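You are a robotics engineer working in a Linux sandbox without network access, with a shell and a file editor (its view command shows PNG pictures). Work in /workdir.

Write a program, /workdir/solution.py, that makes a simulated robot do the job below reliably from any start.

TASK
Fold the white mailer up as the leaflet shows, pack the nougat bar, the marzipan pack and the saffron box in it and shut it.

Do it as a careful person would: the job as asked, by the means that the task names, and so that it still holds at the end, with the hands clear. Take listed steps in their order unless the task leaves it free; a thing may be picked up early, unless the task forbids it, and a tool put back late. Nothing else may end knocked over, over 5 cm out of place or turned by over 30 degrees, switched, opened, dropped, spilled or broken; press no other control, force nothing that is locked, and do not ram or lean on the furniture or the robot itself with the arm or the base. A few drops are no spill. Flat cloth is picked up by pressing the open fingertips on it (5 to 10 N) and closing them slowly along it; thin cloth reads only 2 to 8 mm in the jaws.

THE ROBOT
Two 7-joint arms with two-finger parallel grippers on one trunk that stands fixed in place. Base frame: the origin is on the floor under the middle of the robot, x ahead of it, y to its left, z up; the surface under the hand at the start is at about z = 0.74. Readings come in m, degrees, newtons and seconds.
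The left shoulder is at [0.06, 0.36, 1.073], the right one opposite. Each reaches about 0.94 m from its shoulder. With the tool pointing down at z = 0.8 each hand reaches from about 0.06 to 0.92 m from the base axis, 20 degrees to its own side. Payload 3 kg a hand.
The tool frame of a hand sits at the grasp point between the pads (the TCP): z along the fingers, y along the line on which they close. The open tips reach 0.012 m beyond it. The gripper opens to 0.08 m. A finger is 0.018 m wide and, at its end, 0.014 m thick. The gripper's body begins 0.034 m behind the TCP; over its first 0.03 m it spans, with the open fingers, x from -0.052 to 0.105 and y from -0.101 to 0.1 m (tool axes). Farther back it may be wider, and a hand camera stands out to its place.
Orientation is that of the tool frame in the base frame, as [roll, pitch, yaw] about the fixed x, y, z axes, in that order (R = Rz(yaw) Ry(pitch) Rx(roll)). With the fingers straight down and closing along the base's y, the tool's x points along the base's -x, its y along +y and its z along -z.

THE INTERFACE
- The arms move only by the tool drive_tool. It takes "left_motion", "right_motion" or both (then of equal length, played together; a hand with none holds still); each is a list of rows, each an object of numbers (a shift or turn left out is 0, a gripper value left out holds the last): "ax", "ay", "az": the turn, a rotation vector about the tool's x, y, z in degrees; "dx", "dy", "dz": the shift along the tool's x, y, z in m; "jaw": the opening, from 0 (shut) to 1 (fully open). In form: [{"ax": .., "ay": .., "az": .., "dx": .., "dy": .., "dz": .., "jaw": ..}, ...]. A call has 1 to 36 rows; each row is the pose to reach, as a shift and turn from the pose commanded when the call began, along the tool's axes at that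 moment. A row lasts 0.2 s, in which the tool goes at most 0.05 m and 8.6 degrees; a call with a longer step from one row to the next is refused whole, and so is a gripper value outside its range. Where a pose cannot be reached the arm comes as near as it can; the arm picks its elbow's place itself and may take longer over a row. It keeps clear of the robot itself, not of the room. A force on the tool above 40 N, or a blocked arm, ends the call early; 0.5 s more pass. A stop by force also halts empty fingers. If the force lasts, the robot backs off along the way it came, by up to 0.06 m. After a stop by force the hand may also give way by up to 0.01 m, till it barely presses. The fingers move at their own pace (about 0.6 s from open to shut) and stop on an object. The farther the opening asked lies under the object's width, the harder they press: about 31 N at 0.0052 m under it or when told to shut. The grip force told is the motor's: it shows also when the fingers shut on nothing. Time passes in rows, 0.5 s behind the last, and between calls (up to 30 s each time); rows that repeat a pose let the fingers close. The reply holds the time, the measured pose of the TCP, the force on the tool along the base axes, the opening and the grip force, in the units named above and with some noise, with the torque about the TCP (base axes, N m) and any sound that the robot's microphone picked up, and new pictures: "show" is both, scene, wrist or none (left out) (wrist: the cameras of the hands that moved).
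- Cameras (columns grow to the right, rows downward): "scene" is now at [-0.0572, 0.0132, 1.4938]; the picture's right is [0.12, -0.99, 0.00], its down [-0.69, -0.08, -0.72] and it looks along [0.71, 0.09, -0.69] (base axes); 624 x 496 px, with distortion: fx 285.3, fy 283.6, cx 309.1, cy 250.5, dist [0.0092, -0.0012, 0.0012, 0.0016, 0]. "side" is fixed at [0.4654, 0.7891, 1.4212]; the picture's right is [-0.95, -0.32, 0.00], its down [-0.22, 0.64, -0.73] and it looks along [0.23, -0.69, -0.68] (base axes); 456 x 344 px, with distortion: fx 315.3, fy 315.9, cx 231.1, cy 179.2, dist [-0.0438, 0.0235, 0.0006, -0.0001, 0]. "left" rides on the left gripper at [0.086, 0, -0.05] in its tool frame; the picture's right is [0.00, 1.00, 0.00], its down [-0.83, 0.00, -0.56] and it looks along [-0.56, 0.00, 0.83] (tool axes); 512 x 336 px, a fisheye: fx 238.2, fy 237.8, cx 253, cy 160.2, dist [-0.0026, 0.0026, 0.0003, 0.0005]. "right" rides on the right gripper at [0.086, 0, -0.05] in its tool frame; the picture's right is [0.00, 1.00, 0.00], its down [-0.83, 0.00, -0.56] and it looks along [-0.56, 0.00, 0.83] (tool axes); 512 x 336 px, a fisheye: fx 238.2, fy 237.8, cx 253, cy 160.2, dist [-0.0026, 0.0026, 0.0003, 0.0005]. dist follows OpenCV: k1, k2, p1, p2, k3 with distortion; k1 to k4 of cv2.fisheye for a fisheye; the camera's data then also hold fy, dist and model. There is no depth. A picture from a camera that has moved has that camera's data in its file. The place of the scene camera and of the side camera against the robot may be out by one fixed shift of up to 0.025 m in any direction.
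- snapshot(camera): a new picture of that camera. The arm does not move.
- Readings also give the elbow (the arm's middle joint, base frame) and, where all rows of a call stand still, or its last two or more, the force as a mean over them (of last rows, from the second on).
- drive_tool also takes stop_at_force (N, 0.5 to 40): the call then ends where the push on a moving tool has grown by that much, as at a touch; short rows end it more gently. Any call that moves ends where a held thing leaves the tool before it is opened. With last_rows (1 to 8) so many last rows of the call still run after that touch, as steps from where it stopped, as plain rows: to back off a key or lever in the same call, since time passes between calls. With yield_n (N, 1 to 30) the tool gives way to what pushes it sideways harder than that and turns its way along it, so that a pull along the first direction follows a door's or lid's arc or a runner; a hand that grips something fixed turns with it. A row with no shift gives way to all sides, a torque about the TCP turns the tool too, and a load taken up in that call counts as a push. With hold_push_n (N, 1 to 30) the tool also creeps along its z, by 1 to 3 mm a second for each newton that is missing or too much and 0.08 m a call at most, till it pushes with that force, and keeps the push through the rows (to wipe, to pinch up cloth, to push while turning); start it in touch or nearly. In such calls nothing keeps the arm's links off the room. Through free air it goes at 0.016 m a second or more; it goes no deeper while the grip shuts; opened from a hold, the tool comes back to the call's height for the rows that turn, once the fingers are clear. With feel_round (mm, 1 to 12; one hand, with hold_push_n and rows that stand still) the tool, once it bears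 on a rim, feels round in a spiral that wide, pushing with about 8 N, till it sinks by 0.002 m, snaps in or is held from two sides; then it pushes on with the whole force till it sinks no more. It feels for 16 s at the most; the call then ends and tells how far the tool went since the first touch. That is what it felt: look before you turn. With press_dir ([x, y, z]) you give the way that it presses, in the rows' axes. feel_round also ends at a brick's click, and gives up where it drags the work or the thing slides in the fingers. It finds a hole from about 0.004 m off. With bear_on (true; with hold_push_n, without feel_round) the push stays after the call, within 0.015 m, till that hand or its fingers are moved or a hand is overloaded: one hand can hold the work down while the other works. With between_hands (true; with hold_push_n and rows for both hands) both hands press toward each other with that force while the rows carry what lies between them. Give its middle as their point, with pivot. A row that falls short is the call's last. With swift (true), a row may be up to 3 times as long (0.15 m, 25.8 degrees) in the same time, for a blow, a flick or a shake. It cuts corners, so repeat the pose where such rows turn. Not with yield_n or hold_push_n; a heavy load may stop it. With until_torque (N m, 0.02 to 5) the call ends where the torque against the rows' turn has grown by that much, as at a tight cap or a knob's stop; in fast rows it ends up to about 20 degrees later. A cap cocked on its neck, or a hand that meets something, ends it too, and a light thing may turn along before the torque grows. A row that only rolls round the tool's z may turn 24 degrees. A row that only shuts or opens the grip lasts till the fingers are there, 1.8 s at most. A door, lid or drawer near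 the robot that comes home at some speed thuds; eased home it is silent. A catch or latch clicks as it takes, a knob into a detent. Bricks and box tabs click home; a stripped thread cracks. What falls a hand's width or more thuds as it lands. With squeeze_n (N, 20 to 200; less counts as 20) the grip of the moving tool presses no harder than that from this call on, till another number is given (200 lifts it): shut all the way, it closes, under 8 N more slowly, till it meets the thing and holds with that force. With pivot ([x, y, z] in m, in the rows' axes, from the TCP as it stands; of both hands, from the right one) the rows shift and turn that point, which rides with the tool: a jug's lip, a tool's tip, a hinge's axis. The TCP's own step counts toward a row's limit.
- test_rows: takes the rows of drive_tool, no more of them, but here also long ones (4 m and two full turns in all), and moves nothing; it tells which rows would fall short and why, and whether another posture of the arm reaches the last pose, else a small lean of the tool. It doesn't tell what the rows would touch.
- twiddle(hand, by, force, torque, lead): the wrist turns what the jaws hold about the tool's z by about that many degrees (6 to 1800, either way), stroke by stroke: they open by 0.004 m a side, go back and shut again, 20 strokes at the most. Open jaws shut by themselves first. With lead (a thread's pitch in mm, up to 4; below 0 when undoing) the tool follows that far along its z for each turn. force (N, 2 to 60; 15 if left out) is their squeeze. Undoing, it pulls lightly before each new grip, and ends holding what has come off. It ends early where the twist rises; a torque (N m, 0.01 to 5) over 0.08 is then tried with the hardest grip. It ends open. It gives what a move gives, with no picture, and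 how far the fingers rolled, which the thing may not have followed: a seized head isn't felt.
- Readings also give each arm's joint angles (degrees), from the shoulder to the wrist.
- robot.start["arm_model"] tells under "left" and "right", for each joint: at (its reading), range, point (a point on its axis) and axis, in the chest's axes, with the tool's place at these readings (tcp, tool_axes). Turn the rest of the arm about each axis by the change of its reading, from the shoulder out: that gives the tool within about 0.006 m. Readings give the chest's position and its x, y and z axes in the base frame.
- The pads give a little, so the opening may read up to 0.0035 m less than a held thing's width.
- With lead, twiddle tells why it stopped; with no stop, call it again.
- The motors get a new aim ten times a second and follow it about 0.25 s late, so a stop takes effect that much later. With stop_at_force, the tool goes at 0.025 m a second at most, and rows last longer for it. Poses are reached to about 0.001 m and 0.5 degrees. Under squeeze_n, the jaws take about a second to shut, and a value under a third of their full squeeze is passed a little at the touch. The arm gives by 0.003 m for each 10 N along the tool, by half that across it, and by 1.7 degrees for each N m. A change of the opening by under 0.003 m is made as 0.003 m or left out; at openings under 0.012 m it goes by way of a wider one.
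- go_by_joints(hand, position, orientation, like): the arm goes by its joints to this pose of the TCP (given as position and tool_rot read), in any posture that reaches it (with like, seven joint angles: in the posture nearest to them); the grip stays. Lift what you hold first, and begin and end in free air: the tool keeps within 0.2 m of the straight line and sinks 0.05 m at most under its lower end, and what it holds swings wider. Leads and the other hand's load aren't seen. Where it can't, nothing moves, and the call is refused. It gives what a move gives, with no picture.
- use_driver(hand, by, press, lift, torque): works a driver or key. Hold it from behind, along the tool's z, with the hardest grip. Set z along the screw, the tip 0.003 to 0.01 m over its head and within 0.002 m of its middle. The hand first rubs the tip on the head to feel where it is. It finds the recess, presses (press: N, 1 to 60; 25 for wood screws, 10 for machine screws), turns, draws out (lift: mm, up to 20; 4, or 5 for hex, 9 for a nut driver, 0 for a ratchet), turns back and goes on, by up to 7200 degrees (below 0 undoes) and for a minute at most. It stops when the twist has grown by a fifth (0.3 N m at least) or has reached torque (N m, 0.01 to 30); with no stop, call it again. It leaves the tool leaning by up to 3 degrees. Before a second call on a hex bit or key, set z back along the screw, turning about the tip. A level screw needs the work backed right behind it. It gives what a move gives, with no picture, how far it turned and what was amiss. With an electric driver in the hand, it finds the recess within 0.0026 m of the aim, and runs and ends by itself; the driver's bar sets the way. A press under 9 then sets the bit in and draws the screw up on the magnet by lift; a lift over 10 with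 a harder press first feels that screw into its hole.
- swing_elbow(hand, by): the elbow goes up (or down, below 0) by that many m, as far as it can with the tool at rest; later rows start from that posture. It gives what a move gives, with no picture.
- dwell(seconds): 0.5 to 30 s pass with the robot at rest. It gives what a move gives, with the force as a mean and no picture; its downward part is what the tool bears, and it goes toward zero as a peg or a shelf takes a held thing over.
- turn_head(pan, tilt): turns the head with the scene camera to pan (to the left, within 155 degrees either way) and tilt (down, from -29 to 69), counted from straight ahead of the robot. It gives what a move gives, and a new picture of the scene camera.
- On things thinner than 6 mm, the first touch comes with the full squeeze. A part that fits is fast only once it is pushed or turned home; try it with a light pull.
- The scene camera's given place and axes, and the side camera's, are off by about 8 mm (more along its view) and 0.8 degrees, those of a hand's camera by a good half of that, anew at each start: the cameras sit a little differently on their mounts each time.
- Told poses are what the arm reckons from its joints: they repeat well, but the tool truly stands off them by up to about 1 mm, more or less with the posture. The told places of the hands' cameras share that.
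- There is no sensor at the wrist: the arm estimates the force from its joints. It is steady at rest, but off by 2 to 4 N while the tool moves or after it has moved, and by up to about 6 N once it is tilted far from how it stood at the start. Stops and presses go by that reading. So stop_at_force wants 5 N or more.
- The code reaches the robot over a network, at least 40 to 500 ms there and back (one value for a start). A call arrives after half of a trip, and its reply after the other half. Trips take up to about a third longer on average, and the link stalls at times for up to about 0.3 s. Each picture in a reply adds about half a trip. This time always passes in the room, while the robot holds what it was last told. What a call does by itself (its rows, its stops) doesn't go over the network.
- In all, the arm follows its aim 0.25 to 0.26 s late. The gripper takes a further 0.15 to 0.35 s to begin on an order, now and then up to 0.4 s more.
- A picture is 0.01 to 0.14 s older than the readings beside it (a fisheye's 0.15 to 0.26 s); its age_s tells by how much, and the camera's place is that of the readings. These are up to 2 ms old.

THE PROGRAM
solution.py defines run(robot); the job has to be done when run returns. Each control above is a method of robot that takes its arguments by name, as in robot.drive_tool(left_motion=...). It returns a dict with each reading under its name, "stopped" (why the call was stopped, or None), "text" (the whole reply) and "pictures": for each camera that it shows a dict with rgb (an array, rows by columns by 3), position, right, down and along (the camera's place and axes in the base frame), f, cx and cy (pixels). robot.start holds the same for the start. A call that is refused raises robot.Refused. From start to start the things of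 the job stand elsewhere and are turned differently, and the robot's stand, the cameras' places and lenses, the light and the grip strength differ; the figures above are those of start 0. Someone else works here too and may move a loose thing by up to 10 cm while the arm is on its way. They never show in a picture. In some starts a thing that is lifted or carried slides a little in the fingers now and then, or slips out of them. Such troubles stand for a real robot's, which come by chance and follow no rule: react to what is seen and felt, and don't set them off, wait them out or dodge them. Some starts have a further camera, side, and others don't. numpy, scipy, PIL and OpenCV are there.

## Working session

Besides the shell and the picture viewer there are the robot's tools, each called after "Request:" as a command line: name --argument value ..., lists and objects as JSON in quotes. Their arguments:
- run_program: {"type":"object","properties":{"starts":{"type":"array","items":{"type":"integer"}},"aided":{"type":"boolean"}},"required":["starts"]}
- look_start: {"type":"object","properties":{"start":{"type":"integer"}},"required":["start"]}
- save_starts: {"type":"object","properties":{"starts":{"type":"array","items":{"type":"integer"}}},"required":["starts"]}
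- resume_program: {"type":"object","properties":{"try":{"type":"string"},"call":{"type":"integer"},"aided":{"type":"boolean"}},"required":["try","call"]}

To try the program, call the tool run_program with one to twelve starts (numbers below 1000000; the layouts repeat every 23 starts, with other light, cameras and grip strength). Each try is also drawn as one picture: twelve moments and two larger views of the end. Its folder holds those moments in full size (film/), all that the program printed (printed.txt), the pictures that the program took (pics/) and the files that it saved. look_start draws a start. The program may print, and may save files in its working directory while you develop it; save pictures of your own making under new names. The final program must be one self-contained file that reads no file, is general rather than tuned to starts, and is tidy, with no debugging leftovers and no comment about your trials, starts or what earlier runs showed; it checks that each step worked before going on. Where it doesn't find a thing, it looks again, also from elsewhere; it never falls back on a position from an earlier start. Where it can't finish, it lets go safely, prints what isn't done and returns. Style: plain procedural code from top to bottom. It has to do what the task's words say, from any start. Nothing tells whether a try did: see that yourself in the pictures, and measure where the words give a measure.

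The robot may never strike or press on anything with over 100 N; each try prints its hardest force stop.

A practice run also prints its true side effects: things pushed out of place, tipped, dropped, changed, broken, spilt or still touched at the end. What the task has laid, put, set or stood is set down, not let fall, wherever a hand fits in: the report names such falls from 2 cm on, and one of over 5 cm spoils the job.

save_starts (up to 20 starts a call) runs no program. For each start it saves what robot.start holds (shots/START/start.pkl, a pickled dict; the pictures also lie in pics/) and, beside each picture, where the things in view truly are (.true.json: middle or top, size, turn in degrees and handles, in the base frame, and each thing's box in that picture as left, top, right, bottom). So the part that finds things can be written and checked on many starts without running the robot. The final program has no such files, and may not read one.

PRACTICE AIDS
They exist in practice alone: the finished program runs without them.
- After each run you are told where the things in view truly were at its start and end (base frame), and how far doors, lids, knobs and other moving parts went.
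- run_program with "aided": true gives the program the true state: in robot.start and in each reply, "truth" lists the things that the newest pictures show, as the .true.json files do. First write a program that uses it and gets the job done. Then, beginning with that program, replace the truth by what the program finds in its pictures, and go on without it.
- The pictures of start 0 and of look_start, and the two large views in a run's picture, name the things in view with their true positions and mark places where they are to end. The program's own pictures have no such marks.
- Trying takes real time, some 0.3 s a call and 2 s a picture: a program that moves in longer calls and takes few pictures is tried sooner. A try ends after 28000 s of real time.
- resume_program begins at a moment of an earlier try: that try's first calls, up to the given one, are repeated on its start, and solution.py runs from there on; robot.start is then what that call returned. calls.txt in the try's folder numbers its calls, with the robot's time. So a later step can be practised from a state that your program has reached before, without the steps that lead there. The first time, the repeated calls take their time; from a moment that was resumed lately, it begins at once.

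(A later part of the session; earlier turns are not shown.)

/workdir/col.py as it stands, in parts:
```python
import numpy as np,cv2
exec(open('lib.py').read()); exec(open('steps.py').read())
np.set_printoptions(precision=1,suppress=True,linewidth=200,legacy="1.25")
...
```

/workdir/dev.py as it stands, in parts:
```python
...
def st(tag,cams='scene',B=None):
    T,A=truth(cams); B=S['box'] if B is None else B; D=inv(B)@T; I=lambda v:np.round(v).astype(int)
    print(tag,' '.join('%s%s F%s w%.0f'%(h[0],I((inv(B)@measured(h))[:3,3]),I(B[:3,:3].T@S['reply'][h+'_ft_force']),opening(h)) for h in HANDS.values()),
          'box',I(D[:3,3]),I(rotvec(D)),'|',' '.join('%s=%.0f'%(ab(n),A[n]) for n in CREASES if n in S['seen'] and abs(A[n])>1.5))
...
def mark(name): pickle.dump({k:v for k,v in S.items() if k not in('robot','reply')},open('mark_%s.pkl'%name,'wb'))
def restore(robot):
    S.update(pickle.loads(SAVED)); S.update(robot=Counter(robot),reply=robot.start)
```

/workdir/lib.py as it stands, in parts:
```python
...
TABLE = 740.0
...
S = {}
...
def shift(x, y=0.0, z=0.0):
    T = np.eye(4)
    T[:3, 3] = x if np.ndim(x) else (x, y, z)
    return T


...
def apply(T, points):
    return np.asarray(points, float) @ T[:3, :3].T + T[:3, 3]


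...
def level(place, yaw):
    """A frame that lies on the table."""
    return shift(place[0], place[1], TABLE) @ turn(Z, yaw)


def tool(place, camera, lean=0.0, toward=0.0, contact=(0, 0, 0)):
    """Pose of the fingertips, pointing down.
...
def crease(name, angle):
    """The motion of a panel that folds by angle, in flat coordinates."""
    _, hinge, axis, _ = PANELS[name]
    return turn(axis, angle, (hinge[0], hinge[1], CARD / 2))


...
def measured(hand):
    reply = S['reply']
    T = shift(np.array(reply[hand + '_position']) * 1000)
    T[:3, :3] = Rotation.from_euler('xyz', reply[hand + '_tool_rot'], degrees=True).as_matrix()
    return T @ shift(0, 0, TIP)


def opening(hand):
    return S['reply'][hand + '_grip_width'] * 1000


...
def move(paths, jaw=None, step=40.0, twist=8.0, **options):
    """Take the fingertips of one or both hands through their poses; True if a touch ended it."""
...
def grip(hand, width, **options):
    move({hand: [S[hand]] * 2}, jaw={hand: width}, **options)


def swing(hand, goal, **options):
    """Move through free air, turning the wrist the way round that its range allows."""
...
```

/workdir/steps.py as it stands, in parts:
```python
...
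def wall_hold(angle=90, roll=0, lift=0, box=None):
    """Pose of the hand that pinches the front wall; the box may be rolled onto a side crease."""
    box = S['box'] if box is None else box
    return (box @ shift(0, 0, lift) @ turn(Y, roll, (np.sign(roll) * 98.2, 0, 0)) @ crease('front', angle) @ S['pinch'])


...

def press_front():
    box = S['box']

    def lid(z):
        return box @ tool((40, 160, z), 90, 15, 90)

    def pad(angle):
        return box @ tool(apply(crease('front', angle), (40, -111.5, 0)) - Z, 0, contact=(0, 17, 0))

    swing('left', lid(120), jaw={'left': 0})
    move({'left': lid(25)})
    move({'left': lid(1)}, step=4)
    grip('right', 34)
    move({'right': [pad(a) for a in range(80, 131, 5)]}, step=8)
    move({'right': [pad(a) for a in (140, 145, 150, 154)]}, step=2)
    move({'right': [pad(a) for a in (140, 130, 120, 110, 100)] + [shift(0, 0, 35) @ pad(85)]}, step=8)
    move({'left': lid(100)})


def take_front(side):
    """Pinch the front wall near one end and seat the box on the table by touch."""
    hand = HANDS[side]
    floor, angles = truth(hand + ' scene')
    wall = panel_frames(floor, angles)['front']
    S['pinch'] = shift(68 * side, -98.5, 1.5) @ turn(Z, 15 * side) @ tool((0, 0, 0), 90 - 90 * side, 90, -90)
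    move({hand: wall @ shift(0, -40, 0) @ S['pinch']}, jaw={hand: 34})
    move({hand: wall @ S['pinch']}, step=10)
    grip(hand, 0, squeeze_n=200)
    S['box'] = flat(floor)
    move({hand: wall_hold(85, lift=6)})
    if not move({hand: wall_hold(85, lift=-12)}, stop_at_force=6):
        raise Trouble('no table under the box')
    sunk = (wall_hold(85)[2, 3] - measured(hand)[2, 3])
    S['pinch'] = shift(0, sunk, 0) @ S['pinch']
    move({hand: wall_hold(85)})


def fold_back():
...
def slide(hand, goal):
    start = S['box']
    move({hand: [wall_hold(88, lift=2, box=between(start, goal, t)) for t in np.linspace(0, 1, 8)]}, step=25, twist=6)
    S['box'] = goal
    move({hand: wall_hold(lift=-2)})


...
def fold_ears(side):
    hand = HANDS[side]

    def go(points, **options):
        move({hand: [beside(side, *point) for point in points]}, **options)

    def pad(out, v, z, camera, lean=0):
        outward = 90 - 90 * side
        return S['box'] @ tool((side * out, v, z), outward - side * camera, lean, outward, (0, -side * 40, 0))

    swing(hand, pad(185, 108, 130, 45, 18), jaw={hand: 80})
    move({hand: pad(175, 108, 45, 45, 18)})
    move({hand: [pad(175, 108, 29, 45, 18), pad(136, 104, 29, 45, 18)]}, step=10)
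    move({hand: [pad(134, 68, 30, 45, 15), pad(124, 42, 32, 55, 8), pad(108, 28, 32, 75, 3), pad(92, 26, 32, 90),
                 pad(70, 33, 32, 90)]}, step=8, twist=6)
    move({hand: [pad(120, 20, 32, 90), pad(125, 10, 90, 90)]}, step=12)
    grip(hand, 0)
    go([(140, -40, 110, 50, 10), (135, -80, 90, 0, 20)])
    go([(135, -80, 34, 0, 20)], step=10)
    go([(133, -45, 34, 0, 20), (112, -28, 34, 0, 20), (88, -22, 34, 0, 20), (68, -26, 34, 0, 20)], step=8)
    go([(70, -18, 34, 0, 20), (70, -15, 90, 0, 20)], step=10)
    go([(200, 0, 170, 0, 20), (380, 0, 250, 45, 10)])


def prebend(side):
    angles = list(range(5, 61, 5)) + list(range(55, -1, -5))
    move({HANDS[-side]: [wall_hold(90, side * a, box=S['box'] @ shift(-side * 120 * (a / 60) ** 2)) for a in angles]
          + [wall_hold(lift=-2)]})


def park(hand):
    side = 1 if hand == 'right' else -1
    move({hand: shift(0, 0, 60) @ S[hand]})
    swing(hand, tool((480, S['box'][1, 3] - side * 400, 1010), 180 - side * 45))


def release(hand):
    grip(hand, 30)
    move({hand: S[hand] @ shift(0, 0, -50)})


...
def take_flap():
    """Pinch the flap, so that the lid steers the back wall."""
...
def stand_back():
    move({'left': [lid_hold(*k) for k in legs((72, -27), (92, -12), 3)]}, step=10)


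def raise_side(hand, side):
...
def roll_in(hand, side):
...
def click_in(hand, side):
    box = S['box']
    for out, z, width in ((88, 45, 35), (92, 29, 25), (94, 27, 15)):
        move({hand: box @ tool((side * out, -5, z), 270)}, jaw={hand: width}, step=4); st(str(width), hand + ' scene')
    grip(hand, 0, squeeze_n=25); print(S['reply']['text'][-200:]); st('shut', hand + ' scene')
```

View /workdir/m.png

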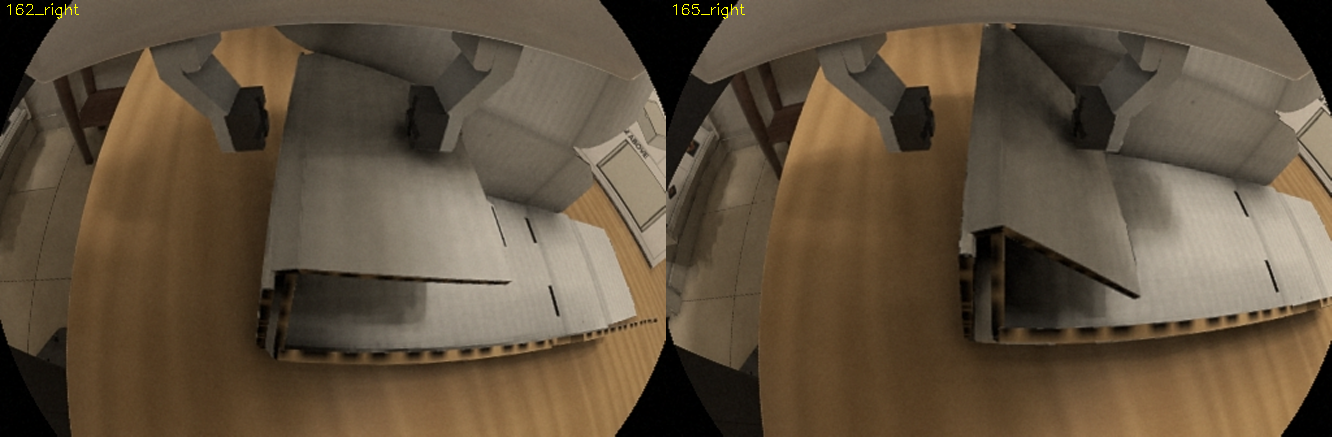

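Request:
resume_program --try "054_start2" --call 139 --aided true

```text
start 2: the program ran to its end; ended at 196 s after 15 calls; force stops 0; side effects: parcel flap is still touched; parcel left inner is still touched; picture: runs/055_start2/film.png
truly, at the start (base frame, m): white mailer middle [0.589, 0.194, 0.741], turned -89.0 degrees; nougat bar middle [0.673, -0.262, 0.754], turned -85.0 degrees; white mailer inside top [0.593, 0.194, 0.743], turned -89.0 degrees; marzipan pack middle [0.588, -0.269, 0.755], turned -85.0 degrees; saffron box middle [0.503, -0.277, 0.754], turned -85.0 degrees; goods tray middle [0.588, -0.269, 0.746], turned -85.0 degrees; white mailer front wall middle [0.5, 0.192, 0.741], turned to 0.0 degrees (shut 90.0, open 0.0); white mailer right outer wall middle [0.592, 0.062, 0.741], turned to -0.0 degrees (shut 90.0, open 0.0); white mailer right front ear middle [0.503, 0.072, 0.741], turned to -0.0 degrees (shut 90.0, open 0.0); white mailer back wall middle [0.68, 0.196, 0.741], turned to -0.0 degrees (shut 90.0, open 0.0); white mailer right wall top middle [0.593, 0.026, 0.741], turned to 0.0 degrees (shut 90.0, open 0.0); white mailer right back ear middle [0.681, 0.076, 0.741], turned to 0.0 degrees (shut 90.0, open 0.0); white mailer left outer wall middle [0.587, 0.326, 0.741], turned to -0.0 degrees (shut 90.0, open 0.0); white mailer left front ear middle [0.498, 0.313, 0.741], turned to -0.0 degrees (shut 90.0, open 0.0); white mailer right inner wall middle [0.594, -0.011, 0.741], turned to 0.0 degrees (shut 90.0, open 0.0); white mailer left back ear middle [0.676, 0.316, 0.741], turned to 0.0 degrees (shut 90.0, open 0.0)
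truly, at the end (base frame, m): white mailer middle [0.565, 0.025, 0.743], turned -15.0 degrees; nougat bar middle [0.673, -0.262, 0.754], turned -85.0 degrees; white mailer inside top [0.566, 0.029, 0.744], turned -15.0 degrees; marzipan pack middle [0.588, -0.269, 0.755], turned -85.0 degrees; saffron box middle [0.503, -0.277, 0.754], turned -85.0 degrees; white mailer left outer wall middle [0.47, 0.051, 0.777], turned to 89.5 degrees (shut 90.0, open 0.0); white mailer left inner wall middle [0.487, 0.046, 0.785], turned to 111.3 degrees (shut 90.0, open 0.0); white mailer left wall top middle [0.472, 0.05, 0.813], turned to 46.1 degrees (shut 90.0, open 0.0); white mailer left back ear middle [0.481, 0.08, 0.775], turned to 89.5 degrees (shut 90.0, open 0.0); white mailer left front ear middle [0.463, 0.013, 0.779], turned to 89.4 degrees (shut 90.0, open 0.0); white mailer tuck flap middle [0.588, 0.105, 0.947], turned to 2.2 degrees (shut 90.0, open 0.0); white mailer left lid wing middle [0.476, 0.119, 0.865], turned to -0.6 degrees (shut 90.0, open 0.0); white mailer back wall middle [0.58, 0.079, 0.777], turned to 90.9 degrees (shut 90.0, open 0.0); white mailer lid middle [0.583, 0.089, 0.864], turned to -13.7 degrees (shut 90.0, open 0.0); white mailer front wall middle [0.549, -0.036, 0.775], turned to 79.2 degrees (shut 90.0, open 0.0); white mailer right lid wing middle [0.691, 0.06, 0.863], turned to 0.1 degrees (shut 90.0, open 0.0)
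truly, parts that move: white mailer front wall turns from 90 (shut) to 0 (open) degrees: 0 at the start, 0 to 90.2 on the way, 79.2 at the end; white mailer right outer wall turns from 90 (shut) to 0 (open) degrees: -0 at the start, -0 to 1.8 on the way, 0.8 at the end; white mailer right front ear turns from 90 (shut) to 0 (open) degrees: -0 at the start, -0.9 to -0 on the way, -0.9 at the end; white mailer back wall turns from 90 (shut) to 0 (open) degrees: -0 at the start, -0 to 92.4 on the way, 90.9 at the end; white mailer right wall top turns from 90 (shut) to 0 (open) degrees: 0 at the start, 0 to 1.2 on the way, 1.2 at the end; white mailer right back ear turns from 90 (shut) to 0 (open) degrees: 0 at the start, 0 to 0.7 on the way, 0.7 at the end; white mailer left outer wall turns from 90 (shut) to 0 (open) degrees: -0 at the start, -0 to 90.4 on the way, 89.5 at the end; white mailer left front ear turns from 90 (shut) to 0 (open) degrees: -0 at the start, -0 to 96 on the way, 89.4 at the end
35 l[ 44  80 210] F[-3  0 -1] w3 r[-88  -5  46] F[3 0 1] w35 box [ 0 -5  1] [0 0 0] | FW=77 BW=91 L=-14 TF=3 lFE=89 lBE=89 lO=88 lT=59 lI=84
25 l[ 44  79 210] F[-6  0 -3] w3 r[-88  -5  34] F[ 6 -1  8] w25 box [ 0 -5  0] [ 0  0 -1] | FW=78 BW=91 L=-14 TF=3 lFE=89 lBE=90 lO=89 lT=54 lI=104
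15 l[ 44  79 210] F[-6  1 -3] w3 r[-91  -5  32] F[5 0 7] w18 box [ 0 -5  0] [ 0  0 -1] | FW=78 BW=91 L=-14 TF=3 lFE=89 lBE=90 lO=90 lT=53 lI=113
joints allow a turn about the tool's z of: [190.0, -220.0]
chest position: [-0.0001, 0.0002, 1.0728]
chest axes: [[1.0, 0.0, 0.0001], [0.0, 1.0, 0.0], [-0.0001, 0.0, 1.0]]
head pan, tilt: [-7.3, 49.7]
shut l[ 45  79 210] F[-3  2 -2] w3 r[-93  -6  30] F[ 2 -1  5] w9 box [ 2 -4  0] [0 0 0] | FW=79 BW=91 L=-14 TF=2 lFE=90 lBE=90 lO=90 lT=56 lI=123
open l[ 45  80 211] F[-2  1 -1] w3 r[-92  -6  31] F[ 1 -1  0] w40 box [ 1 -5  1] [1 0 0] | FW=79 BW=91 L=-14 TF=2 lFE=89 lBE=90 lO=90 lT=46 lI=111
```

```bash
cd /workdir
cat > t.py <<'E'
def run(robot):
    restore(robot)
    box = S['box']
    def lid(z): return box @ tool((40, 160, z), 90, 15, 90)
    def pad(angle): return box @ tool(apply(crease('front', angle), (40, -111.5, 0)) - Z, 0, contact=(0, 17, 0))
    swing('left', lid(120), jaw={'left': 0})
    move({'left': lid(25)})
    move({'left': lid(1)}, step=4)
    grip('right', 34)
    move({'right': [pad(a) for a in range(80, 131, 5)]}, step=8)
    move({'right': [pad(a) for a in (140, 145, 150, 154)]}, step=2); st('154','right scene'); mark('p154')
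    for a in (160,165,170,175,180):
        move({'right': pad(a)}, step=1); st(str(a),'right scene')
        if np.linalg.norm(S['reply']['right_ft_force'])>27: break
    S['reply']=S['robot'].dwell(seconds=5); st('dwell','right scene')
    move({'right': [pad(a) for a in (160,150,140, 130, 120, 110, 100)] + [shift(0, 0, 35) @ pad(85)]}, step=8)
    st('free','right scene')
    move({'left': lid(100)})
    S['reply']=S['robot'].dwell(seconds=20); st('later','right scene'); mark('pressed')
E
./mk t.py 048 folded
```

```text
048_start2 call 26
```

Request:
resume_program --try "048_start2" --call 26 --aided true

```text
start 2: the program ran to its end; ended at 97 s after 27 calls; force stops 0; side effects: none; picture: runs/056_start2/film.png
truly, at the start (base frame, m): white mailer middle [0.589, 0.194, 0.741], turned -89.0 degrees; nougat bar middle [0.673, -0.262, 0.754], turned -85.0 degrees; white mailer inside top [0.593, 0.194, 0.743], turned -89.0 degrees; marzipan pack middle [0.588, -0.269, 0.755], turned -85.0 degrees; saffron box middle [0.503, -0.277, 0.754], turned -85.0 degrees; goods tray middle [0.588, -0.269, 0.746], turned -85.0 degrees; white mailer front wall middle [0.5, 0.192, 0.741], turned to 0.0 degrees (shut 90.0, open 0.0); white mailer right outer wall middle [0.592, 0.062, 0.741], turned to -0.0 degrees (shut 90.0, open 0.0); white mailer right front ear middle [0.503, 0.072, 0.741], turned to -0.0 degrees (shut 90.0, open 0.0); white mailer back wall middle [0.68, 0.196, 0.741], turned to -0.0 degrees (shut 90.0, open 0.0); white mailer right wall top middle [0.593, 0.026, 0.741], turned to 0.0 degrees (shut 90.0, open 0.0); white mailer right back ear middle [0.681, 0.076, 0.741], turned to 0.0 degrees (shut 90.0, open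 0.0); white mailer left outer wall middle [0.587, 0.326, 0.741], turned to -0.0 degrees (shut 90.0, open 0.0); white mailer left front ear middle [0.498, 0.313, 0.741], turned to -0.0 degrees (shut 90.0, open 0.0); white mailer right inner wall middle [0.594, -0.011, 0.741], turned to 0.0 degrees (shut 90.0, open 0.0); white mailer left back ear middle [0.676, 0.316, 0.741], turned to 0.0 degrees (shut 90.0, open 0.0)
truly, at the end (base frame, m): white mailer middle [0.578, 0.091, 0.746], turned -20.0 degrees; nougat bar middle [0.673, -0.262, 0.754], turned -85.0 degrees; white mailer inside top [0.579, 0.095, 0.747], turned -20.0 degrees; marzipan pack middle [0.588, -0.269, 0.755], turned -85.0 degrees; saffron box middle [0.503, -0.277, 0.754], turned -85.0 degrees; white mailer front wall middle [0.56, 0.042, 0.783], turned to 94.0 degrees (shut 90.0, open 0.0); white mailer right front ear middle [0.664, -0.01, 0.784], turned to -34.4 degrees (shut 90.0, open 0.0); white mailer lid middle [0.638, 0.258, 0.742], turned to 0.1 degrees (shut 90.0, open 0.0); white mailer back wall middle [0.608, 0.175, 0.742], turned to 4.3 degrees (shut 90.0, open 0.0); white mailer right lid wing middle [0.744, 0.22, 0.742], turned to 0.1 degrees (shut 90.0, open 0.0); white mailer right outer wall middle [0.702, 0.046, 0.746], turned to 0.3 degrees (shut 90.0, open 0.0); white mailer right back ear middle [0.721, 0.133, 0.742], turned to 0.1 degrees (shut 90.0, open 0.0); white mailer tuck flap middle [0.667, 0.338, 0.742], turned to 0.7 degrees (shut 90.0, open 0.0); white mailer left front ear middle [0.447, 0.068, 0.784], turned to -34.4 degrees (shut 90.0, open 0.0); white mailer right wall top middle [0.737, 0.033, 0.746], turned to 0.0 degrees (shut 90.0, open 0.0); white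 mailer left lid wing middle [0.533, 0.296, 0.742], turned to 0.1 degrees (shut 90.0, open 0.0)
truly, parts that move: white mailer front wall turns from 90 (shut) to 0 (open) degrees: 0 at the start, 0 to 159.9 on the way, 94 at the end; white mailer right outer wall turns from 90 (shut) to 0 (open) degrees: -0 at the start, -0 to 0.4 on the way, 0.3 at the end; white mailer right front ear turns from 90 (shut) to 0 (open) degrees: -0 at the start, -69 to -0 on the way, -34.4 at the end; white mailer back wall turns from 90 (shut) to 0 (open) degrees: -0 at the start, -0 to 32 on the way, 4.3 at the end; white mailer right wall top turns from 90 (shut) to 0 (open) degrees: 0 at the start, 0 to 0 on the way, 0 at the end; white mailer right back ear turns from 90 (shut) to 0 (open) degrees: 0 at the start, 0 to 0.1 on the way, 0.1 at the end; white mailer left outer wall turns from 90 (shut) to 0 (open) degrees: -0 at the start, -0 to -0 on the way, 0 at the end; white mailer left front ear turns from 90 (shut) to 0 (open) degrees: -0 at the start, -69 to -0 on the way, -34.4 at the end
154 l[ 42 165   6] F[-1  6  8] w0 r[41  5 27] F[  1 -12   6] w37 box [ 3 12  0] [0 0 0] | FW=142 lFE=-11 rFE=-11
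160 l[ 42 165   6] F[0 6 7] w0 r[42  8 26] F[ -1 -13  11] w37 box [ 4 13  0] [0 0 0] | FW=145 lFE=-18 rFE=-18
165 l[ 42 165   6] F[0 6 7] w0 r[42 10 24] F[ -2 -17  16] w38 box [ 4 13  0] [0 0 0] | FW=148 lFE=-26 rFE=-26
170 l[ 42 164   6] F[0 6 7] w0 r[42 11 22] F[ -3 -18  22] w38 box [ 4 13  0] [0 0 0] | FW=151 lFE=-34 rFE=-34
dwell l[ 42 164   6] F[0 5 8] w0 r[42 13 16] F[ 1 -9 10] w36 box [ 4 13  0] [0 0 0] | FW=160 lFE=-69 rFE=-69
free l[ 42 164   6] F[-1  5  8] w0 r[ 40 -45  91] F[ 0 -1 -1] w34 box [ 4 13  4] [-4  0  0] | FW=94 BW=4 lFE=-34 rFE=-34
later l[ 40 160 100] F[1 1 0] w0 r[ 40 -45  90] F[ 1 -1  0] w34 box [ 4 13  4] [-4  0  0] | FW=94 BW=4 lFE=-34 rFE=-34
```

```bash
cd /workdir
python3 - <<'E'
s=open('steps.py').read()
i=s.index('def press_front():'); j=s.index('def take_front(')
s=s[:i]+'''def press_front():
    box = S['box']

    def lid(z):
        return box @ tool((40, 160, z), 90, 15, 90)

    def pad(angle):
        return box @ tool(apply(crease('front', angle), (40, -111.5, 0)) - Z, 0, contact=(0, 17, 0))

    swing('left', lid(120), jaw={'left': 0})
    move({'left': lid(25)})
    move({'left': [lid(6), lid(-2.5)]}, step=3)
    grip('right', 34)
    move({'right': [pad(a) for a in range(80, 131, 5)]}, step=8)
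    move({'right': [pad(a) for a in (140, 145, 150, 154)]}, step=2); st('154', 'right scene')
    for angle in range(157, 180, 3):
        move({'right': [pad(angle)] * 4}); st(str(angle), 'right scene')
        if measured('right')[2, 3] < TABLE + 23:
            break
    move({'right': [pad(a) for a in (160, 150, 140, 130, 120, 110, 100)] + [shift(0, 0, 35) @ pad(90)]}, step=8)
    move({'left': lid(100)})


'''+s[j:]
s=s.replace("""    go([(140, -40, 110, 50, 10), (135, -80, 90, 0, 20)])
    go([(135, -80, 34, 0, 20)], step=10)
    go([(133, -45,""","""    go([(140, -60, 110, 50, 10), (130, -112, 90, 0, 20)])
    go([(130, -112, 34, 0, 20)], step=10)
    go([(135, -80, 34, 0, 20), (133, -45,""")
open('steps.py','w').write(s)
open('t.py','w').write('''def run(robot):
    restore(robot)
    press_front(); st('pressed','right scene'); mark('pressed')
    take_front(1); st('taken','right scene'); mark('taken')
    fold_back(); move({'right':wall_hold(lift=-2)}); st('back','right scene'); mark('back')
    slide('right',level((530,110),-65)); fold_ears(-1); st('ears','right scene'); park('left'); prebend(-1); mark('prebent')
    slide('right',level((565,30),-15)); st('slid','right scene'); mark('slid')
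    take_flap(); mark('held')
    release('right'); st('free','right scene'); mark('free')
    raise_side('right',-1); mark('raised')
    stand_back(); st('stood','right scene'); mark('stood')
    roll_in('right',-1); mark('rolled')
    click_in('right',-1); mark('shut')
    grip('right',40); st('open','right scene')
''')
E
./mk t.py 048 folded
```

```text
048_start2 call 26
```

Request:
resume_program --try "048_start2" --call 26 --aided true

```text
start 2: the program ran to its end; ended at 196 s after 119 calls; force stops 0; side effects: none; picture: runs/057_start2/film.png
truly, at the start (base frame, m): white mailer middle [0.589, 0.194, 0.741], turned -89.0 degrees; nougat bar middle [0.673, -0.262, 0.754], turned -85.0 degrees; white mailer inside top [0.593, 0.194, 0.743], turned -89.0 degrees; marzipan pack middle [0.588, -0.269, 0.755], turned -85.0 degrees; saffron box middle [0.503, -0.277, 0.754], turned -85.0 degrees; goods tray middle [0.588, -0.269, 0.746], turned -85.0 degrees; white mailer front wall middle [0.5, 0.192, 0.741], turned to 0.0 degrees (shut 90.0, open 0.0); white mailer right outer wall middle [0.592, 0.062, 0.741], turned to -0.0 degrees (shut 90.0, open 0.0); white mailer right front ear middle [0.503, 0.072, 0.741], turned to -0.0 degrees (shut 90.0, open 0.0); white mailer back wall middle [0.68, 0.196, 0.741], turned to -0.0 degrees (shut 90.0, open 0.0); white mailer right wall top middle [0.593, 0.026, 0.741], turned to 0.0 degrees (shut 90.0, open 0.0); white mailer right back ear middle [0.681, 0.076, 0.741], turned to 0.0 degrees (shut 90.0, open 0.0); white mailer left outer wall middle [0.587, 0.326, 0.741], turned to -0.0 degrees (shut 90.0, open 0.0); white mailer left front ear middle [0.498, 0.313, 0.741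], turned to -0.0 degrees (shut 90.0, open 0.0); white mailer right inner wall middle [0.594, -0.011, 0.741], turned to 0.0 degrees (shut 90.0, open 0.0); white mailer left back ear middle [0.676, 0.316, 0.741], turned to 0.0 degrees (shut 90.0, open 0.0)
truly, at the end (base frame, m): white mailer middle [0.546, 0.105, 0.742], turned -105.0 degrees; nougat bar middle [0.673, -0.262, 0.754], turned -85.0 degrees; white mailer inside top [0.55, 0.104, 0.743], turned -105.0 degrees; marzipan pack middle [0.588, -0.269, 0.755], turned -85.0 degrees; saffron box middle [0.503, -0.277, 0.754], turned -85.0 degrees; white mailer right front ear middle [0.452, 0.007, 0.774], turned to -18.7 degrees (shut 90.0, open 0.0); white mailer front wall middle [0.491, 0.12, 0.776], turned to 89.3 degrees (shut 90.0, open 0.0); white mailer right outer wall middle [0.511, -0.023, 0.742], turned to 0.1 degrees (shut 90.0, open 0.0); white mailer right wall top middle [0.502, -0.058, 0.742], turned to 0.7 degrees (shut 90.0, open 0.0); white mailer right back ear middle [0.591, -0.032, 0.765], turned to 0.8 degrees (shut 90.0, open 0.0); white mailer right inner wall middle [0.493, -0.093, 0.743], turned to 0.5 degrees (shut 90.0, open 0.0); white mailer back wall middle [0.623, 0.084, 0.765], turned to 45.6 degrees (shut 90.0, open 0.0); white mailer left front ear middle [0.541, 0.209, 0.775], turned to 80.3 degrees (shut 90.0, open 0.0); white mailer lid middle [0.699, 0.064, 0.795], turned to -38.6 degrees (shut 90.0, open 0.0); white mailer left back ear middle [0.635, 0.192, 0.78], turned to 60.8 degrees (shut 90.0, open 0.0); white mailer left lid wing middle [0.727, 0.172, 0.796], turned to 0.8 degrees (shut 90.0, open 0.0)
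truly, parts that move: white mailer front wall turns from 90 (shut) to 0 (open) degrees: 0 at the start, 0 to 153.2 on the way, 89.3 at the end; white mailer right outer wall turns from 90 (shut) to 0 (open) degrees: -0 at the start, -0.3 to 6.2 on the way, 0.1 at the end; white mailer right front ear turns from 90 (shut) to 0 (open) degrees: -0 at the start, -43.2 to -0 on the way, -18.7 at the end; white mailer back wall turns from 90 (shut) to 0 (open) degrees: -0 at the start, -0 to 127.1 on the way, 45.6 at the end; white mailer right wall top turns from 90 (shut) to 0 (open) degrees: 0 at the start, 0 to 1.3 on the way, 0.7 at the end; white mailer right back ear turns from 90 (shut) to 0 (open) degrees: 0 at the start, 0 to 4.4 on the way, 0.8 at the end; white mailer left outer wall turns from 90 (shut) to 0 (open) degrees: -0 at the start, -0.6 to 18.4 on the way, 0.8 at the end; white mailer left front ear turns from 90 (shut) to 0 (open) degrees: -0 at the start, -43.2 to 162.9 on the way, 80.3 at the end
3  8 21] F[ -1 -20  15] w38 box [4 8 0] [0 0 0] | FW=153 lFE=-43 rFE=-43
pressed l[ 40 161 100] F[ 1  1 -2] w0 r[ 41 -40  89] F[ 0 -1 -1] w34 box [3 7 4] [-4  0  0] | FW=89 BW=4 lFE=-20 rFE=-20
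taken l[ 37 154 100] F[ 1  2 -1] w0 r[ 68 -60  43] F[-1  0  0] w3 box [-1  0  0] [0 0 0] | FW=85 BW=5 rFE=-20
back l[-197  223  139] F[1 1 0] w0 r[ 67 -57  43] F[-1 -4  6] w3 box [0 0 0] [0 0 0] | FW=90 BW=53 lFE=-20 rFE=-20
ears l[-380   -1  251] F[ 0  0 -1] w0 r[ 67 -57  43] F[ 0 -1  3] w3 box [-1  1  0] [0 0 0] | FW=90 BW=51 lFE=82 lBE=62 rFE=-20
slid l[-206  441  271] F[ 1  1 -1] w0 r[ 68 -57  44] F[-1 -3  5] w3 box [-2  0  2] [0 1 0] | FW=90 BW=49 lFE=82 lBE=61 lO=18 rFE=-20
pinched l[ 45 180 168] F[0 1 0] w0 r[ 68 -56  44] F[ 1 -2  4] w3 box [-2  0  2] [0 1 0] | FW=90 BW=49 L=-38 lFE=82 rFE=-20
[ 44.9 224.7  98.3]
free l[ 45 180 167] F[ 0  2 -2] w0 r[ 81 -57  89] F[ 0 -1 -2] w30 box [ 4 -9 22] [-22   0  -1] | FW=84 BW=49 L=-37 lFE=82 rFE=-20
90 l[ 45 180 167] F[-1  1  0] w0 r[-107   -5  118] F[ 0  0 -1] w3 box [-47  75  54] [-17  24 -86] | FW=49 lFE=80 lBE=61 rFE=-20
stood l[ 46  80 210] F[-1  0 -1] w0 r[-107   -5  119] F[ 0  0 -2] w3 box [-47  74  54] [-17  24 -86] | FW=49 BW=48 L=-38 lFE=80 lBE=61 rFE=-20
135 l[ 46  80 211] F[ 1  0 -1] w0 r[-91  -5  98] F[-1  0 -1] w50 box [-66  75  18] [-14  14 -87] | FW=76 BW=46 L=-39 lFE=80 lBE=61 rFE=-19
180 l[ 46  80 211] F[ 1  0 -1] w0 r[-76  -5  63] F[-1  0  0] w50 box [-49  76   8] [ -7   6 -82] | FW=81 BW=46 L=-39 lFE=80 lBE=61 rFE=-19
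down l[ 46  80 211] F[2 0 0] w0 r[-88  -5  46] F[-1  0 -1] w50 box [-48  75  12] [-10   9 -82] | FW=82 BW=46 L=-38 lFE=80 lBE=61 rFE=-19
35 l[ 46  80 211] F[ 0  0 -1] w0 r[-89  -5  45] F[ 0 -2  0] w35 box [-48  75  12] [-10   9 -82] | FW=82 BW=46 L=-38 lFE=80 lBE=61 rFE=-19
25 l[ 46  80 211] F[0 0 0] w0 r[-92  -5  29] F[0 0 0] w25 box [-49  75   0] [  0   0 -82] | FW=82 BW=46 L=-38 lFE=80 rFE=-19
15 l[ 46  80 211] F[ 0  0 -1] w0 r[-95  -5  27] F[0 0 0] w15 box [-48  75   2] [ -2   2 -82] | FW=83 BW=46 L=-39 lFE=80 rFE=-19
, 1.282]
right joints allow a turn about the tool's z of: [190.0, -220.0]
chest position: [0.0, 0.0, 1.073]
chest axes: [[1.0, 0.0, 0.0], [0.0, 1.0, 0.0], [0.0, 0.0, 1.0]]
head pan, tilt: [-7.3, 49.7]
shut l[ 46  80 211] F[ 0  0 -1] w0 r[-95  -5  27] F[0 0 0] w3 box [-38  67   0] [  0   0 -90] | FW=90 BW=46 L=-39 lFE=80 lBE=61 rFE=-19
open l[ 46  80 211] F[0 0 0] w0 r[-95  -5  27] F[0 0 0] w40 box [-38  67   1] [  0   0 -90] | FW=89 BW=46 L=-39 lFE=80 lBE=61 rFE=-19
```

```bash
cd /workdir
cat > t.py <<'E'
def run(robot):
    restore(robot); S['tangles']['lid']=-38
    take_flap(); mark('held')
    release('right'); st('free','right scene'); mark('free')
    raise_side('right',-1); mark('raised')
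    stand_back(); st('stood','right scene'); mark('stood')
    roll_in('right',-1); mark('rolled')
    click_in('right',-1); mark('shut')
    grip('right',40); st('open','right scene')
E
sed -i "s/print(S\['reply'\]\['text'\]\[-200:\]); /print(sounds()); /" steps.py
cat >> dev.py <<'E'
def sounds(): return [l for l in S['reply']['text'].split('\n') if 'sound' in l or 'click' in l or 'heard' in l]
E
./mk t.py 057 slid
```

```text
057_start2 call 98
```

Request:
resume_program --try "057_start2" --call 98 --aided true

```text
start 2: the program ran to its end; ended at 197 s after 47 calls; force stops 0; side effects: parcel flap is still touched; parcel left inner is still touched; picture: runs/058_start2/film.png
truly, at the start (base frame, m): white mailer middle [0.589, 0.194, 0.741], turned -89.0 degrees; nougat bar middle [0.673, -0.262, 0.754], turned -85.0 degrees; white mailer inside top [0.593, 0.194, 0.743], turned -89.0 degrees; marzipan pack middle [0.588, -0.269, 0.755], turned -85.0 degrees; saffron box middle [0.503, -0.277, 0.754], turned -85.0 degrees; goods tray middle [0.588, -0.269, 0.746], turned -85.0 degrees; white mailer front wall middle [0.5, 0.192, 0.741], turned to 0.0 degrees (shut 90.0, open 0.0); white mailer right outer wall middle [0.592, 0.062, 0.741], turned to -0.0 degrees (shut 90.0, open 0.0); white mailer right front ear middle [0.503, 0.072, 0.741], turned to -0.0 degrees (shut 90.0, open 0.0); white mailer back wall middle [0.68, 0.196, 0.741], turned to -0.0 degrees (shut 90.0, open 0.0); white mailer right wall top middle [0.593, 0.026, 0.741], turned to 0.0 degrees (shut 90.0, open 0.0); white mailer right back ear middle [0.681, 0.076, 0.741], turned to 0.0 degrees (shut 90.0, open 0.0); white mailer left outer wall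 middle [0.587, 0.326, 0.741], turned to -0.0 degrees (shut 90.0, open 0.0); white mailer left front ear middle [0.498, 0.313, 0.741], turned to -0.0 degrees (shut 90.0, open 0.0); white mailer right inner wall middle [0.594, -0.011, 0.741], turned to 0.0 degrees (shut 90.0, open 0.0); white mailer left back ear middle [0.676, 0.316, 0.741], turned to 0.0 degrees (shut 90.0, open 0.0)
truly, at the end (base frame, m): white mailer middle [0.563, 0.025, 0.743], turned -15.0 degrees; nougat bar middle [0.673, -0.262, 0.754], turned -85.0 degrees; white mailer inside top [0.564, 0.029, 0.744], turned -15.0 degrees; marzipan pack middle [0.588, -0.269, 0.755], turned -85.0 degrees; saffron box middle [0.503, -0.277, 0.754], turned -85.0 degrees; white mailer left outer wall middle [0.467, 0.051, 0.777], turned to 88.4 degrees (shut 90.0, open 0.0); white mailer left inner wall middle [0.488, 0.045, 0.783], turned to 68.8 degrees (shut 90.0, open 0.0); white mailer left wall top middle [0.47, 0.05, 0.811], turned to 83.7 degrees (shut 90.0, open 0.0); white mailer left back ear middle [0.479, 0.079, 0.776], turned to 89.4 degrees (shut 90.0, open 0.0); white mailer left front ear middle [0.462, 0.017, 0.777], turned to 89.3 degrees (shut 90.0, open 0.0); white mailer tuck flap middle [0.586, 0.106, 0.947], turned to 2.8 degrees (shut 90.0, open 0.0); white mailer left lid wing middle [0.473, 0.119, 0.865], turned to -0.2 degrees (shut 90.0, open 0.0); white mailer back wall middle [0.577, 0.079, 0.777], turned to 90.8 degrees (shut 90.0, open 0.0); white mailer front wall middle [0.548, -0.032, 0.776], turned to 85.8 degrees (shut 90.0, open 0.0); white mailer lid middle [0.581, 0.09, 0.864], turned to -13.9 degrees (shut 90.0, open 0.0); white mailer right lid wing middle [0.689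, 0.06, 0.863], turned to 0.1 degrees (shut 90.0, open 0.0)
truly, parts that move: white mailer front wall turns from 90 (shut) to 0 (open) degrees: 0 at the start, 0 to 153.2 on the way, 85.8 at the end; white mailer right outer wall turns from 90 (shut) to 0 (open) degrees: -0 at the start, -0 to 6.2 on the way, 0.7 at the end; white mailer right front ear turns from 90 (shut) to 0 (open) degrees: -0 at the start, -43.2 to -0 on the way, -19.8 at the end; white mailer back wall turns from 90 (shut) to 0 (open) degrees: -0 at the start, -0 to 127.1 on the way, 90.8 at the end; white mailer right wall top turns from 90 (shut) to 0 (open) degrees: 0 at the start, 0 to 1.3 on the way, 1 at the end; white mailer right back ear turns from 90 (shut) to 0 (open) degrees: 0 at the start, 0 to 4.4 on the way, 0.8 at the end; white mailer left outer wall turns from 90 (shut) to 0 (open) degrees: -0 at the start, -0 to 90.4 on the way, 88.4 at the end; white mailer left front ear turns from 90 (shut) to 0 (open) degrees: -0 at the start, -43.2 to 162.9 on the way, 89.3 at the end
pinched l[ 45 180 167] F[ 1  0 -1] w3 r[ 68 -56  43] F[ 0 -2  4] w3 box [-2  1  2] [0 1 0] | FW=90 BW=72 L=-28 lFE=82 rFE=-20
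[ 44.7 267.1   1.5]
free l[ 45 180 167] F[0 0 0] w3 r[ 80 -57  90] F[ 0 -1  0] w30 box [-1  1  1] [1 0 0] | FW=89 BW=72 L=-28 rFE=-20
90 l[ 46 180 167] F[ 0  1 -2] w3 r[-108   -5  119] F[-1  1  0] w0 box [2 1 1] [0 0 0] | FW=85 BW=72 L=-27 lFE=89 lBE=88 lO=85 lT=8 lI=7
stood l[ 46  79 211] F[-1  1 -1] w3 r[-108   -5  119] F[-1  0  0] w0 box [ 2 -3  1] [1 0 0] | FW=85 BW=92 L=-16 TF=3 lFE=89 lBE=89 lO=88 lT=5 lI=4
135 l[ 46  79 211] F[ 1  2 -1] w3 r[-91  -5  98] F[-1  0  0] w50 box [ 3 -5  1] [1 0 1] | FW=85 BW=92 L=-16 TF=3 lFE=90 lBE=90 lO=90 lT=36 lI=14
180 l[ 46  79 210] F[ 1  2 -1] w3 r[-77  -5  64] F[-1 -1  2] w50 box [ 3 -6  1] [0 0 0] | FW=85 BW=92 L=-15 TF=3 lFE=90 lBE=90 lO=90 lT=68 lI=25
down l[ 45  79 210] F[-2  1 -2] w3 r[-88  -5  46] F[3 0 1] w51 box [ 1 -7  1] [1 0 0] | FW=85 BW=91 L=-15 TF=3 lFE=89 lBE=89 lO=88 lT=89 lI=38
35 l[ 45  80 210] F[-2  0 -2] w3 r[-88  -5  45] F[ 2 -2  1] w35 box [-2 -7  2] [1 1 0] | FW=85 BW=91 L=-15 TF=3 lFE=89 lBE=89 lO=88 lT=92 lI=49
25 l[ 45  79 210] F[-3  0 -2] w3 r[-91  -5  31] F[4 1 6] w24 box [-1 -6  1] [0 1 0] | FW=86 BW=91 L=-14 TF=3 lFE=90 lBE=90 lO=89 lT=97 lI=64
15 l[ 45  79 209] F[-3  0 -2] w3 r[-92  -5  31] F[ 4 -1  7] w20 box [-2 -7  1] [0 0 0] | FW=86 BW=91 L=-14 TF=3 lFE=89 lBE=90 lO=89 lT=92 lI=72
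[]
shut l[ 45  79 209] F[-3  1 -3] w3 r[-92  -4  31] F[ 4 -1  8] w20 box [-2 -6  1] [0 0 0] | FW=86 BW=91 L=-14 TF=3 lFE=89 lBE=90 lO=89 lT=91 lI=73
open l[ 45  80 210] F[-1  0 -1] w3 r[-92  -4  33] F[ 1 -1  1] w41 box [-1 -5  2] [0 0 0] | FW=86 BW=91 L=-14 TF=3 lFE=89 lBE=89 lO=88 lT=84 lI=69
```

```bash
cd /workdir && cat > t.py <<'E'
def run(robot):
    restore(robot); box=S['box']
    print(S['reply']['text'][:0])
    for z in (37,33,29):
        move({'right':box@tool((-92,-5,z),270)},jaw={'right':30},step=3)
        grip('right',0,squeeze_n=200); print(sounds(),S['reply']['right_finger_force']); st('shut%d'%z,'right scene')
        if opening('right')<12: break
    mark('shut')
    grip('right',50); st('open','right scene')
E
./mk t.py 058 shut
```

```text
058_start2 call 142
```

Request:
resume_program --try "058_start2" --call 142 --aided true

```text
start 2: the program ran to its end; ended at 204 s after 15 calls; force stops 0; side effects: parcel flap is still touched; parcel left inner is still touched; picture: runs/059_start2/film.png
truly, at the start (base frame, m): white mailer middle [0.589, 0.194, 0.741], turned -89.0 degrees; nougat bar middle [0.673, -0.262, 0.754], turned -85.0 degrees; white mailer inside top [0.593, 0.194, 0.743], turned -89.0 degrees; marzipan pack middle [0.588, -0.269, 0.755], turned -85.0 degrees; saffron box middle [0.503, -0.277, 0.754], turned -85.0 degrees; goods tray middle [0.588, -0.269, 0.746], turned -85.0 degrees; white mailer front wall middle [0.5, 0.192, 0.741], turned to 0.0 degrees (shut 90.0, open 0.0); white mailer right outer wall middle [0.592, 0.062, 0.741], turned to -0.0 degrees (shut 90.0, open 0.0); white mailer right front ear middle [0.503, 0.072, 0.741], turned to -0.0 degrees (shut 90.0,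 open 0.0); white mailer back wall middle [0.68, 0.196, 0.741], turned to -0.0 degrees (shut 90.0, open 0.0); white mailer right wall top middle [0.593, 0.026, 0.741], turned to 0.0 degrees (shut 90.0, open 0.0); white mailer right back ear middle [0.681, 0.076, 0.741], turned to 0.0 degrees (shut 90.0, open 0.0); white mailer left outer wall middle [0.587, 0.326, 0.741], turned to -0.0 degrees (shut 90.0, open 0.0); white mailer left front ear middle [0.498, 0.313, 0.741], turned to -0.0 degrees (shut 90.0, open 0.0); white mailer right inner wall middle [0.594, -0.011, 0.741], turned to 0.0 degrees (shut 90.0, open 0.0); white mailer left back ear middle [0.676, 0.316, 0.741], turned to 0.0 degrees (shut 90.0, open 0.0)
truly, at the end (base frame, m): white mailer middle [0.563, 0.024, 0.743], turned -15.0 degrees; nougat bar middle [0.673, -0.262, 0.754], turned -85.0 degrees; white mailer inside top [0.564, 0.028, 0.744], turned -15.0 degrees; marzipan pack middle [0.588, -0.269, 0.755], turned -85.0 degrees; saffron box middle [0.503, -0.277, 0.754], turned -85.0 degrees; white mailer left outer wall middle [0.467, 0.05, 0.777], turned to 87.8 degrees (shut 90.0, open 0.0); white mailer left inner wall middle [0.488, 0.044, 0.785], turned to 82.3 degrees (shut 90.0, open 0.0); white mailer left back ear middle [0.479, 0.078, 0.776], turned to 89.4 degrees (shut 90.0, open 0.0); white mailer left wall top middle [0.469, 0.049, 0.812], turned to 68.8 degrees (shut 90.0, open 0.0); white mailer left front ear middle [0.462, 0.016, 0.777], turned to 89.2 degrees (shut 90.0, open 0.0); white mailer tuck flap middle [0.586, 0.106, 0.947], turned to 2.9 degrees (shut 90.0, open 0.0); white mailer back wall middle [0.577, 0.078, 0.777], turned to 91.1 degrees (shut 90.0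, open 0.0); white mailer left lid wing middle [0.473, 0.118, 0.865], turned to -0.2 degrees (shut 90.0, open 0.0); white mailer front wall middle [0.548, -0.033, 0.775], turned to 85.8 degrees (shut 90.0, open 0.0); white mailer lid middle [0.581, 0.089, 0.864], turned to -14.7 degrees (shut 90.0, open 0.0); white mailer right lid wing middle [0.689, 0.06, 0.863], turned to 0.1 degrees (shut 90.0, open 0.0)
truly, parts that move: white mailer front wall turns from 90 (shut) to 0 (open) degrees: 0 at the start, 0 to 90.2 on the way, 85.8 at the end; white mailer right outer wall turns from 90 (shut) to 0 (open) degrees: -0 at the start, -0 to 1.3 on the way, 0.7 at the end; white mailer right front ear turns from 90 (shut) to 0 (open) degrees: -0 at the start, -19.8 to -0 on the way, -19.8 at the end; white mailer back wall turns from 90 (shut) to 0 (open) degrees: -0 at the start, -0 to 92.2 on the way, 91.1 at the end; white mailer right wall top turns from 90 (shut) to 0 (open) degrees: 0 at the start, 0 to 1 on the way, 1 at the end; white mailer right back ear turns from 90 (shut) to 0 (open) degrees: 0 at the start, 0 to 0.8 on the way, 0.8 at the end; white mailer left outer wall turns from 90 (shut) to 0 (open) degrees: -0 at the start, -0 to 90.4 on the way, 87.8 at the end; white mailer left front ear turns from 90 (shut) to 0 (open) degrees: -0 at the start, -0 to 90 on the way, 89.2 at the end

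[] 24.0
shut37 l[ 46  80 211] F[ 2  0 -1] w3 r[-92  -5  37] F[-1 -1  0] w19 box [-3 -7  3] [0 1 0] | FW=86 BW=91 L=-14 TF=3 lFE=89 lBE=90 lO=89 lT=89 lI=75
[] 23.6
shut33 l[ 46  80 211] F[ 1  2 -1] w3 r[-93  -5  33] F[-1 -1  0] w18 box [-2 -6  2] [1 1 0] | FW=86 BW=91 L=-14 TF=3 lFE=90 lBE=90 lO=90 lT=83 lI=84
[] 24.0
shut29 l[ 46  80 211] F[2 2 0] w3 r[-93  -5  29] F[-3 -2  0] w9 box [ 2 -5  1] [1 0 0] | FW=86 BW=91 L=-15 TF=3 lFE=90 lBE=90 lO=90 lT=68 lI=112
open l[ 45  80 210] F[-3  2 -1] w3 r[-92  -5  30] F[ 0 -1  1] w50 box [-1 -6  1] [1 0 0] | FW=86 BW=91 L=-15 TF=3 lFE=89 lBE=89 lO=88 lT=69 lI=82
```

```bash
cd /workdir && cat > t.py <<'E'
def run(robot):
    restore(robot); box=S['box']
    for z in (26,24,22,20):
        move({'right':box@tool((-93,-5,z),270)},step=1); print(sounds()); st('down%d'%z,'right scene')
        if S['reply']['right_ft_force'][2]>24: break
    mark('shut')
    move({'right':box@tool((-93,-5,29),270)},jaw={'right':50}); grip('right',50); st('open','right scene')
E
./mk t.py 059 shut
```

```text
059_start2 call 154
```

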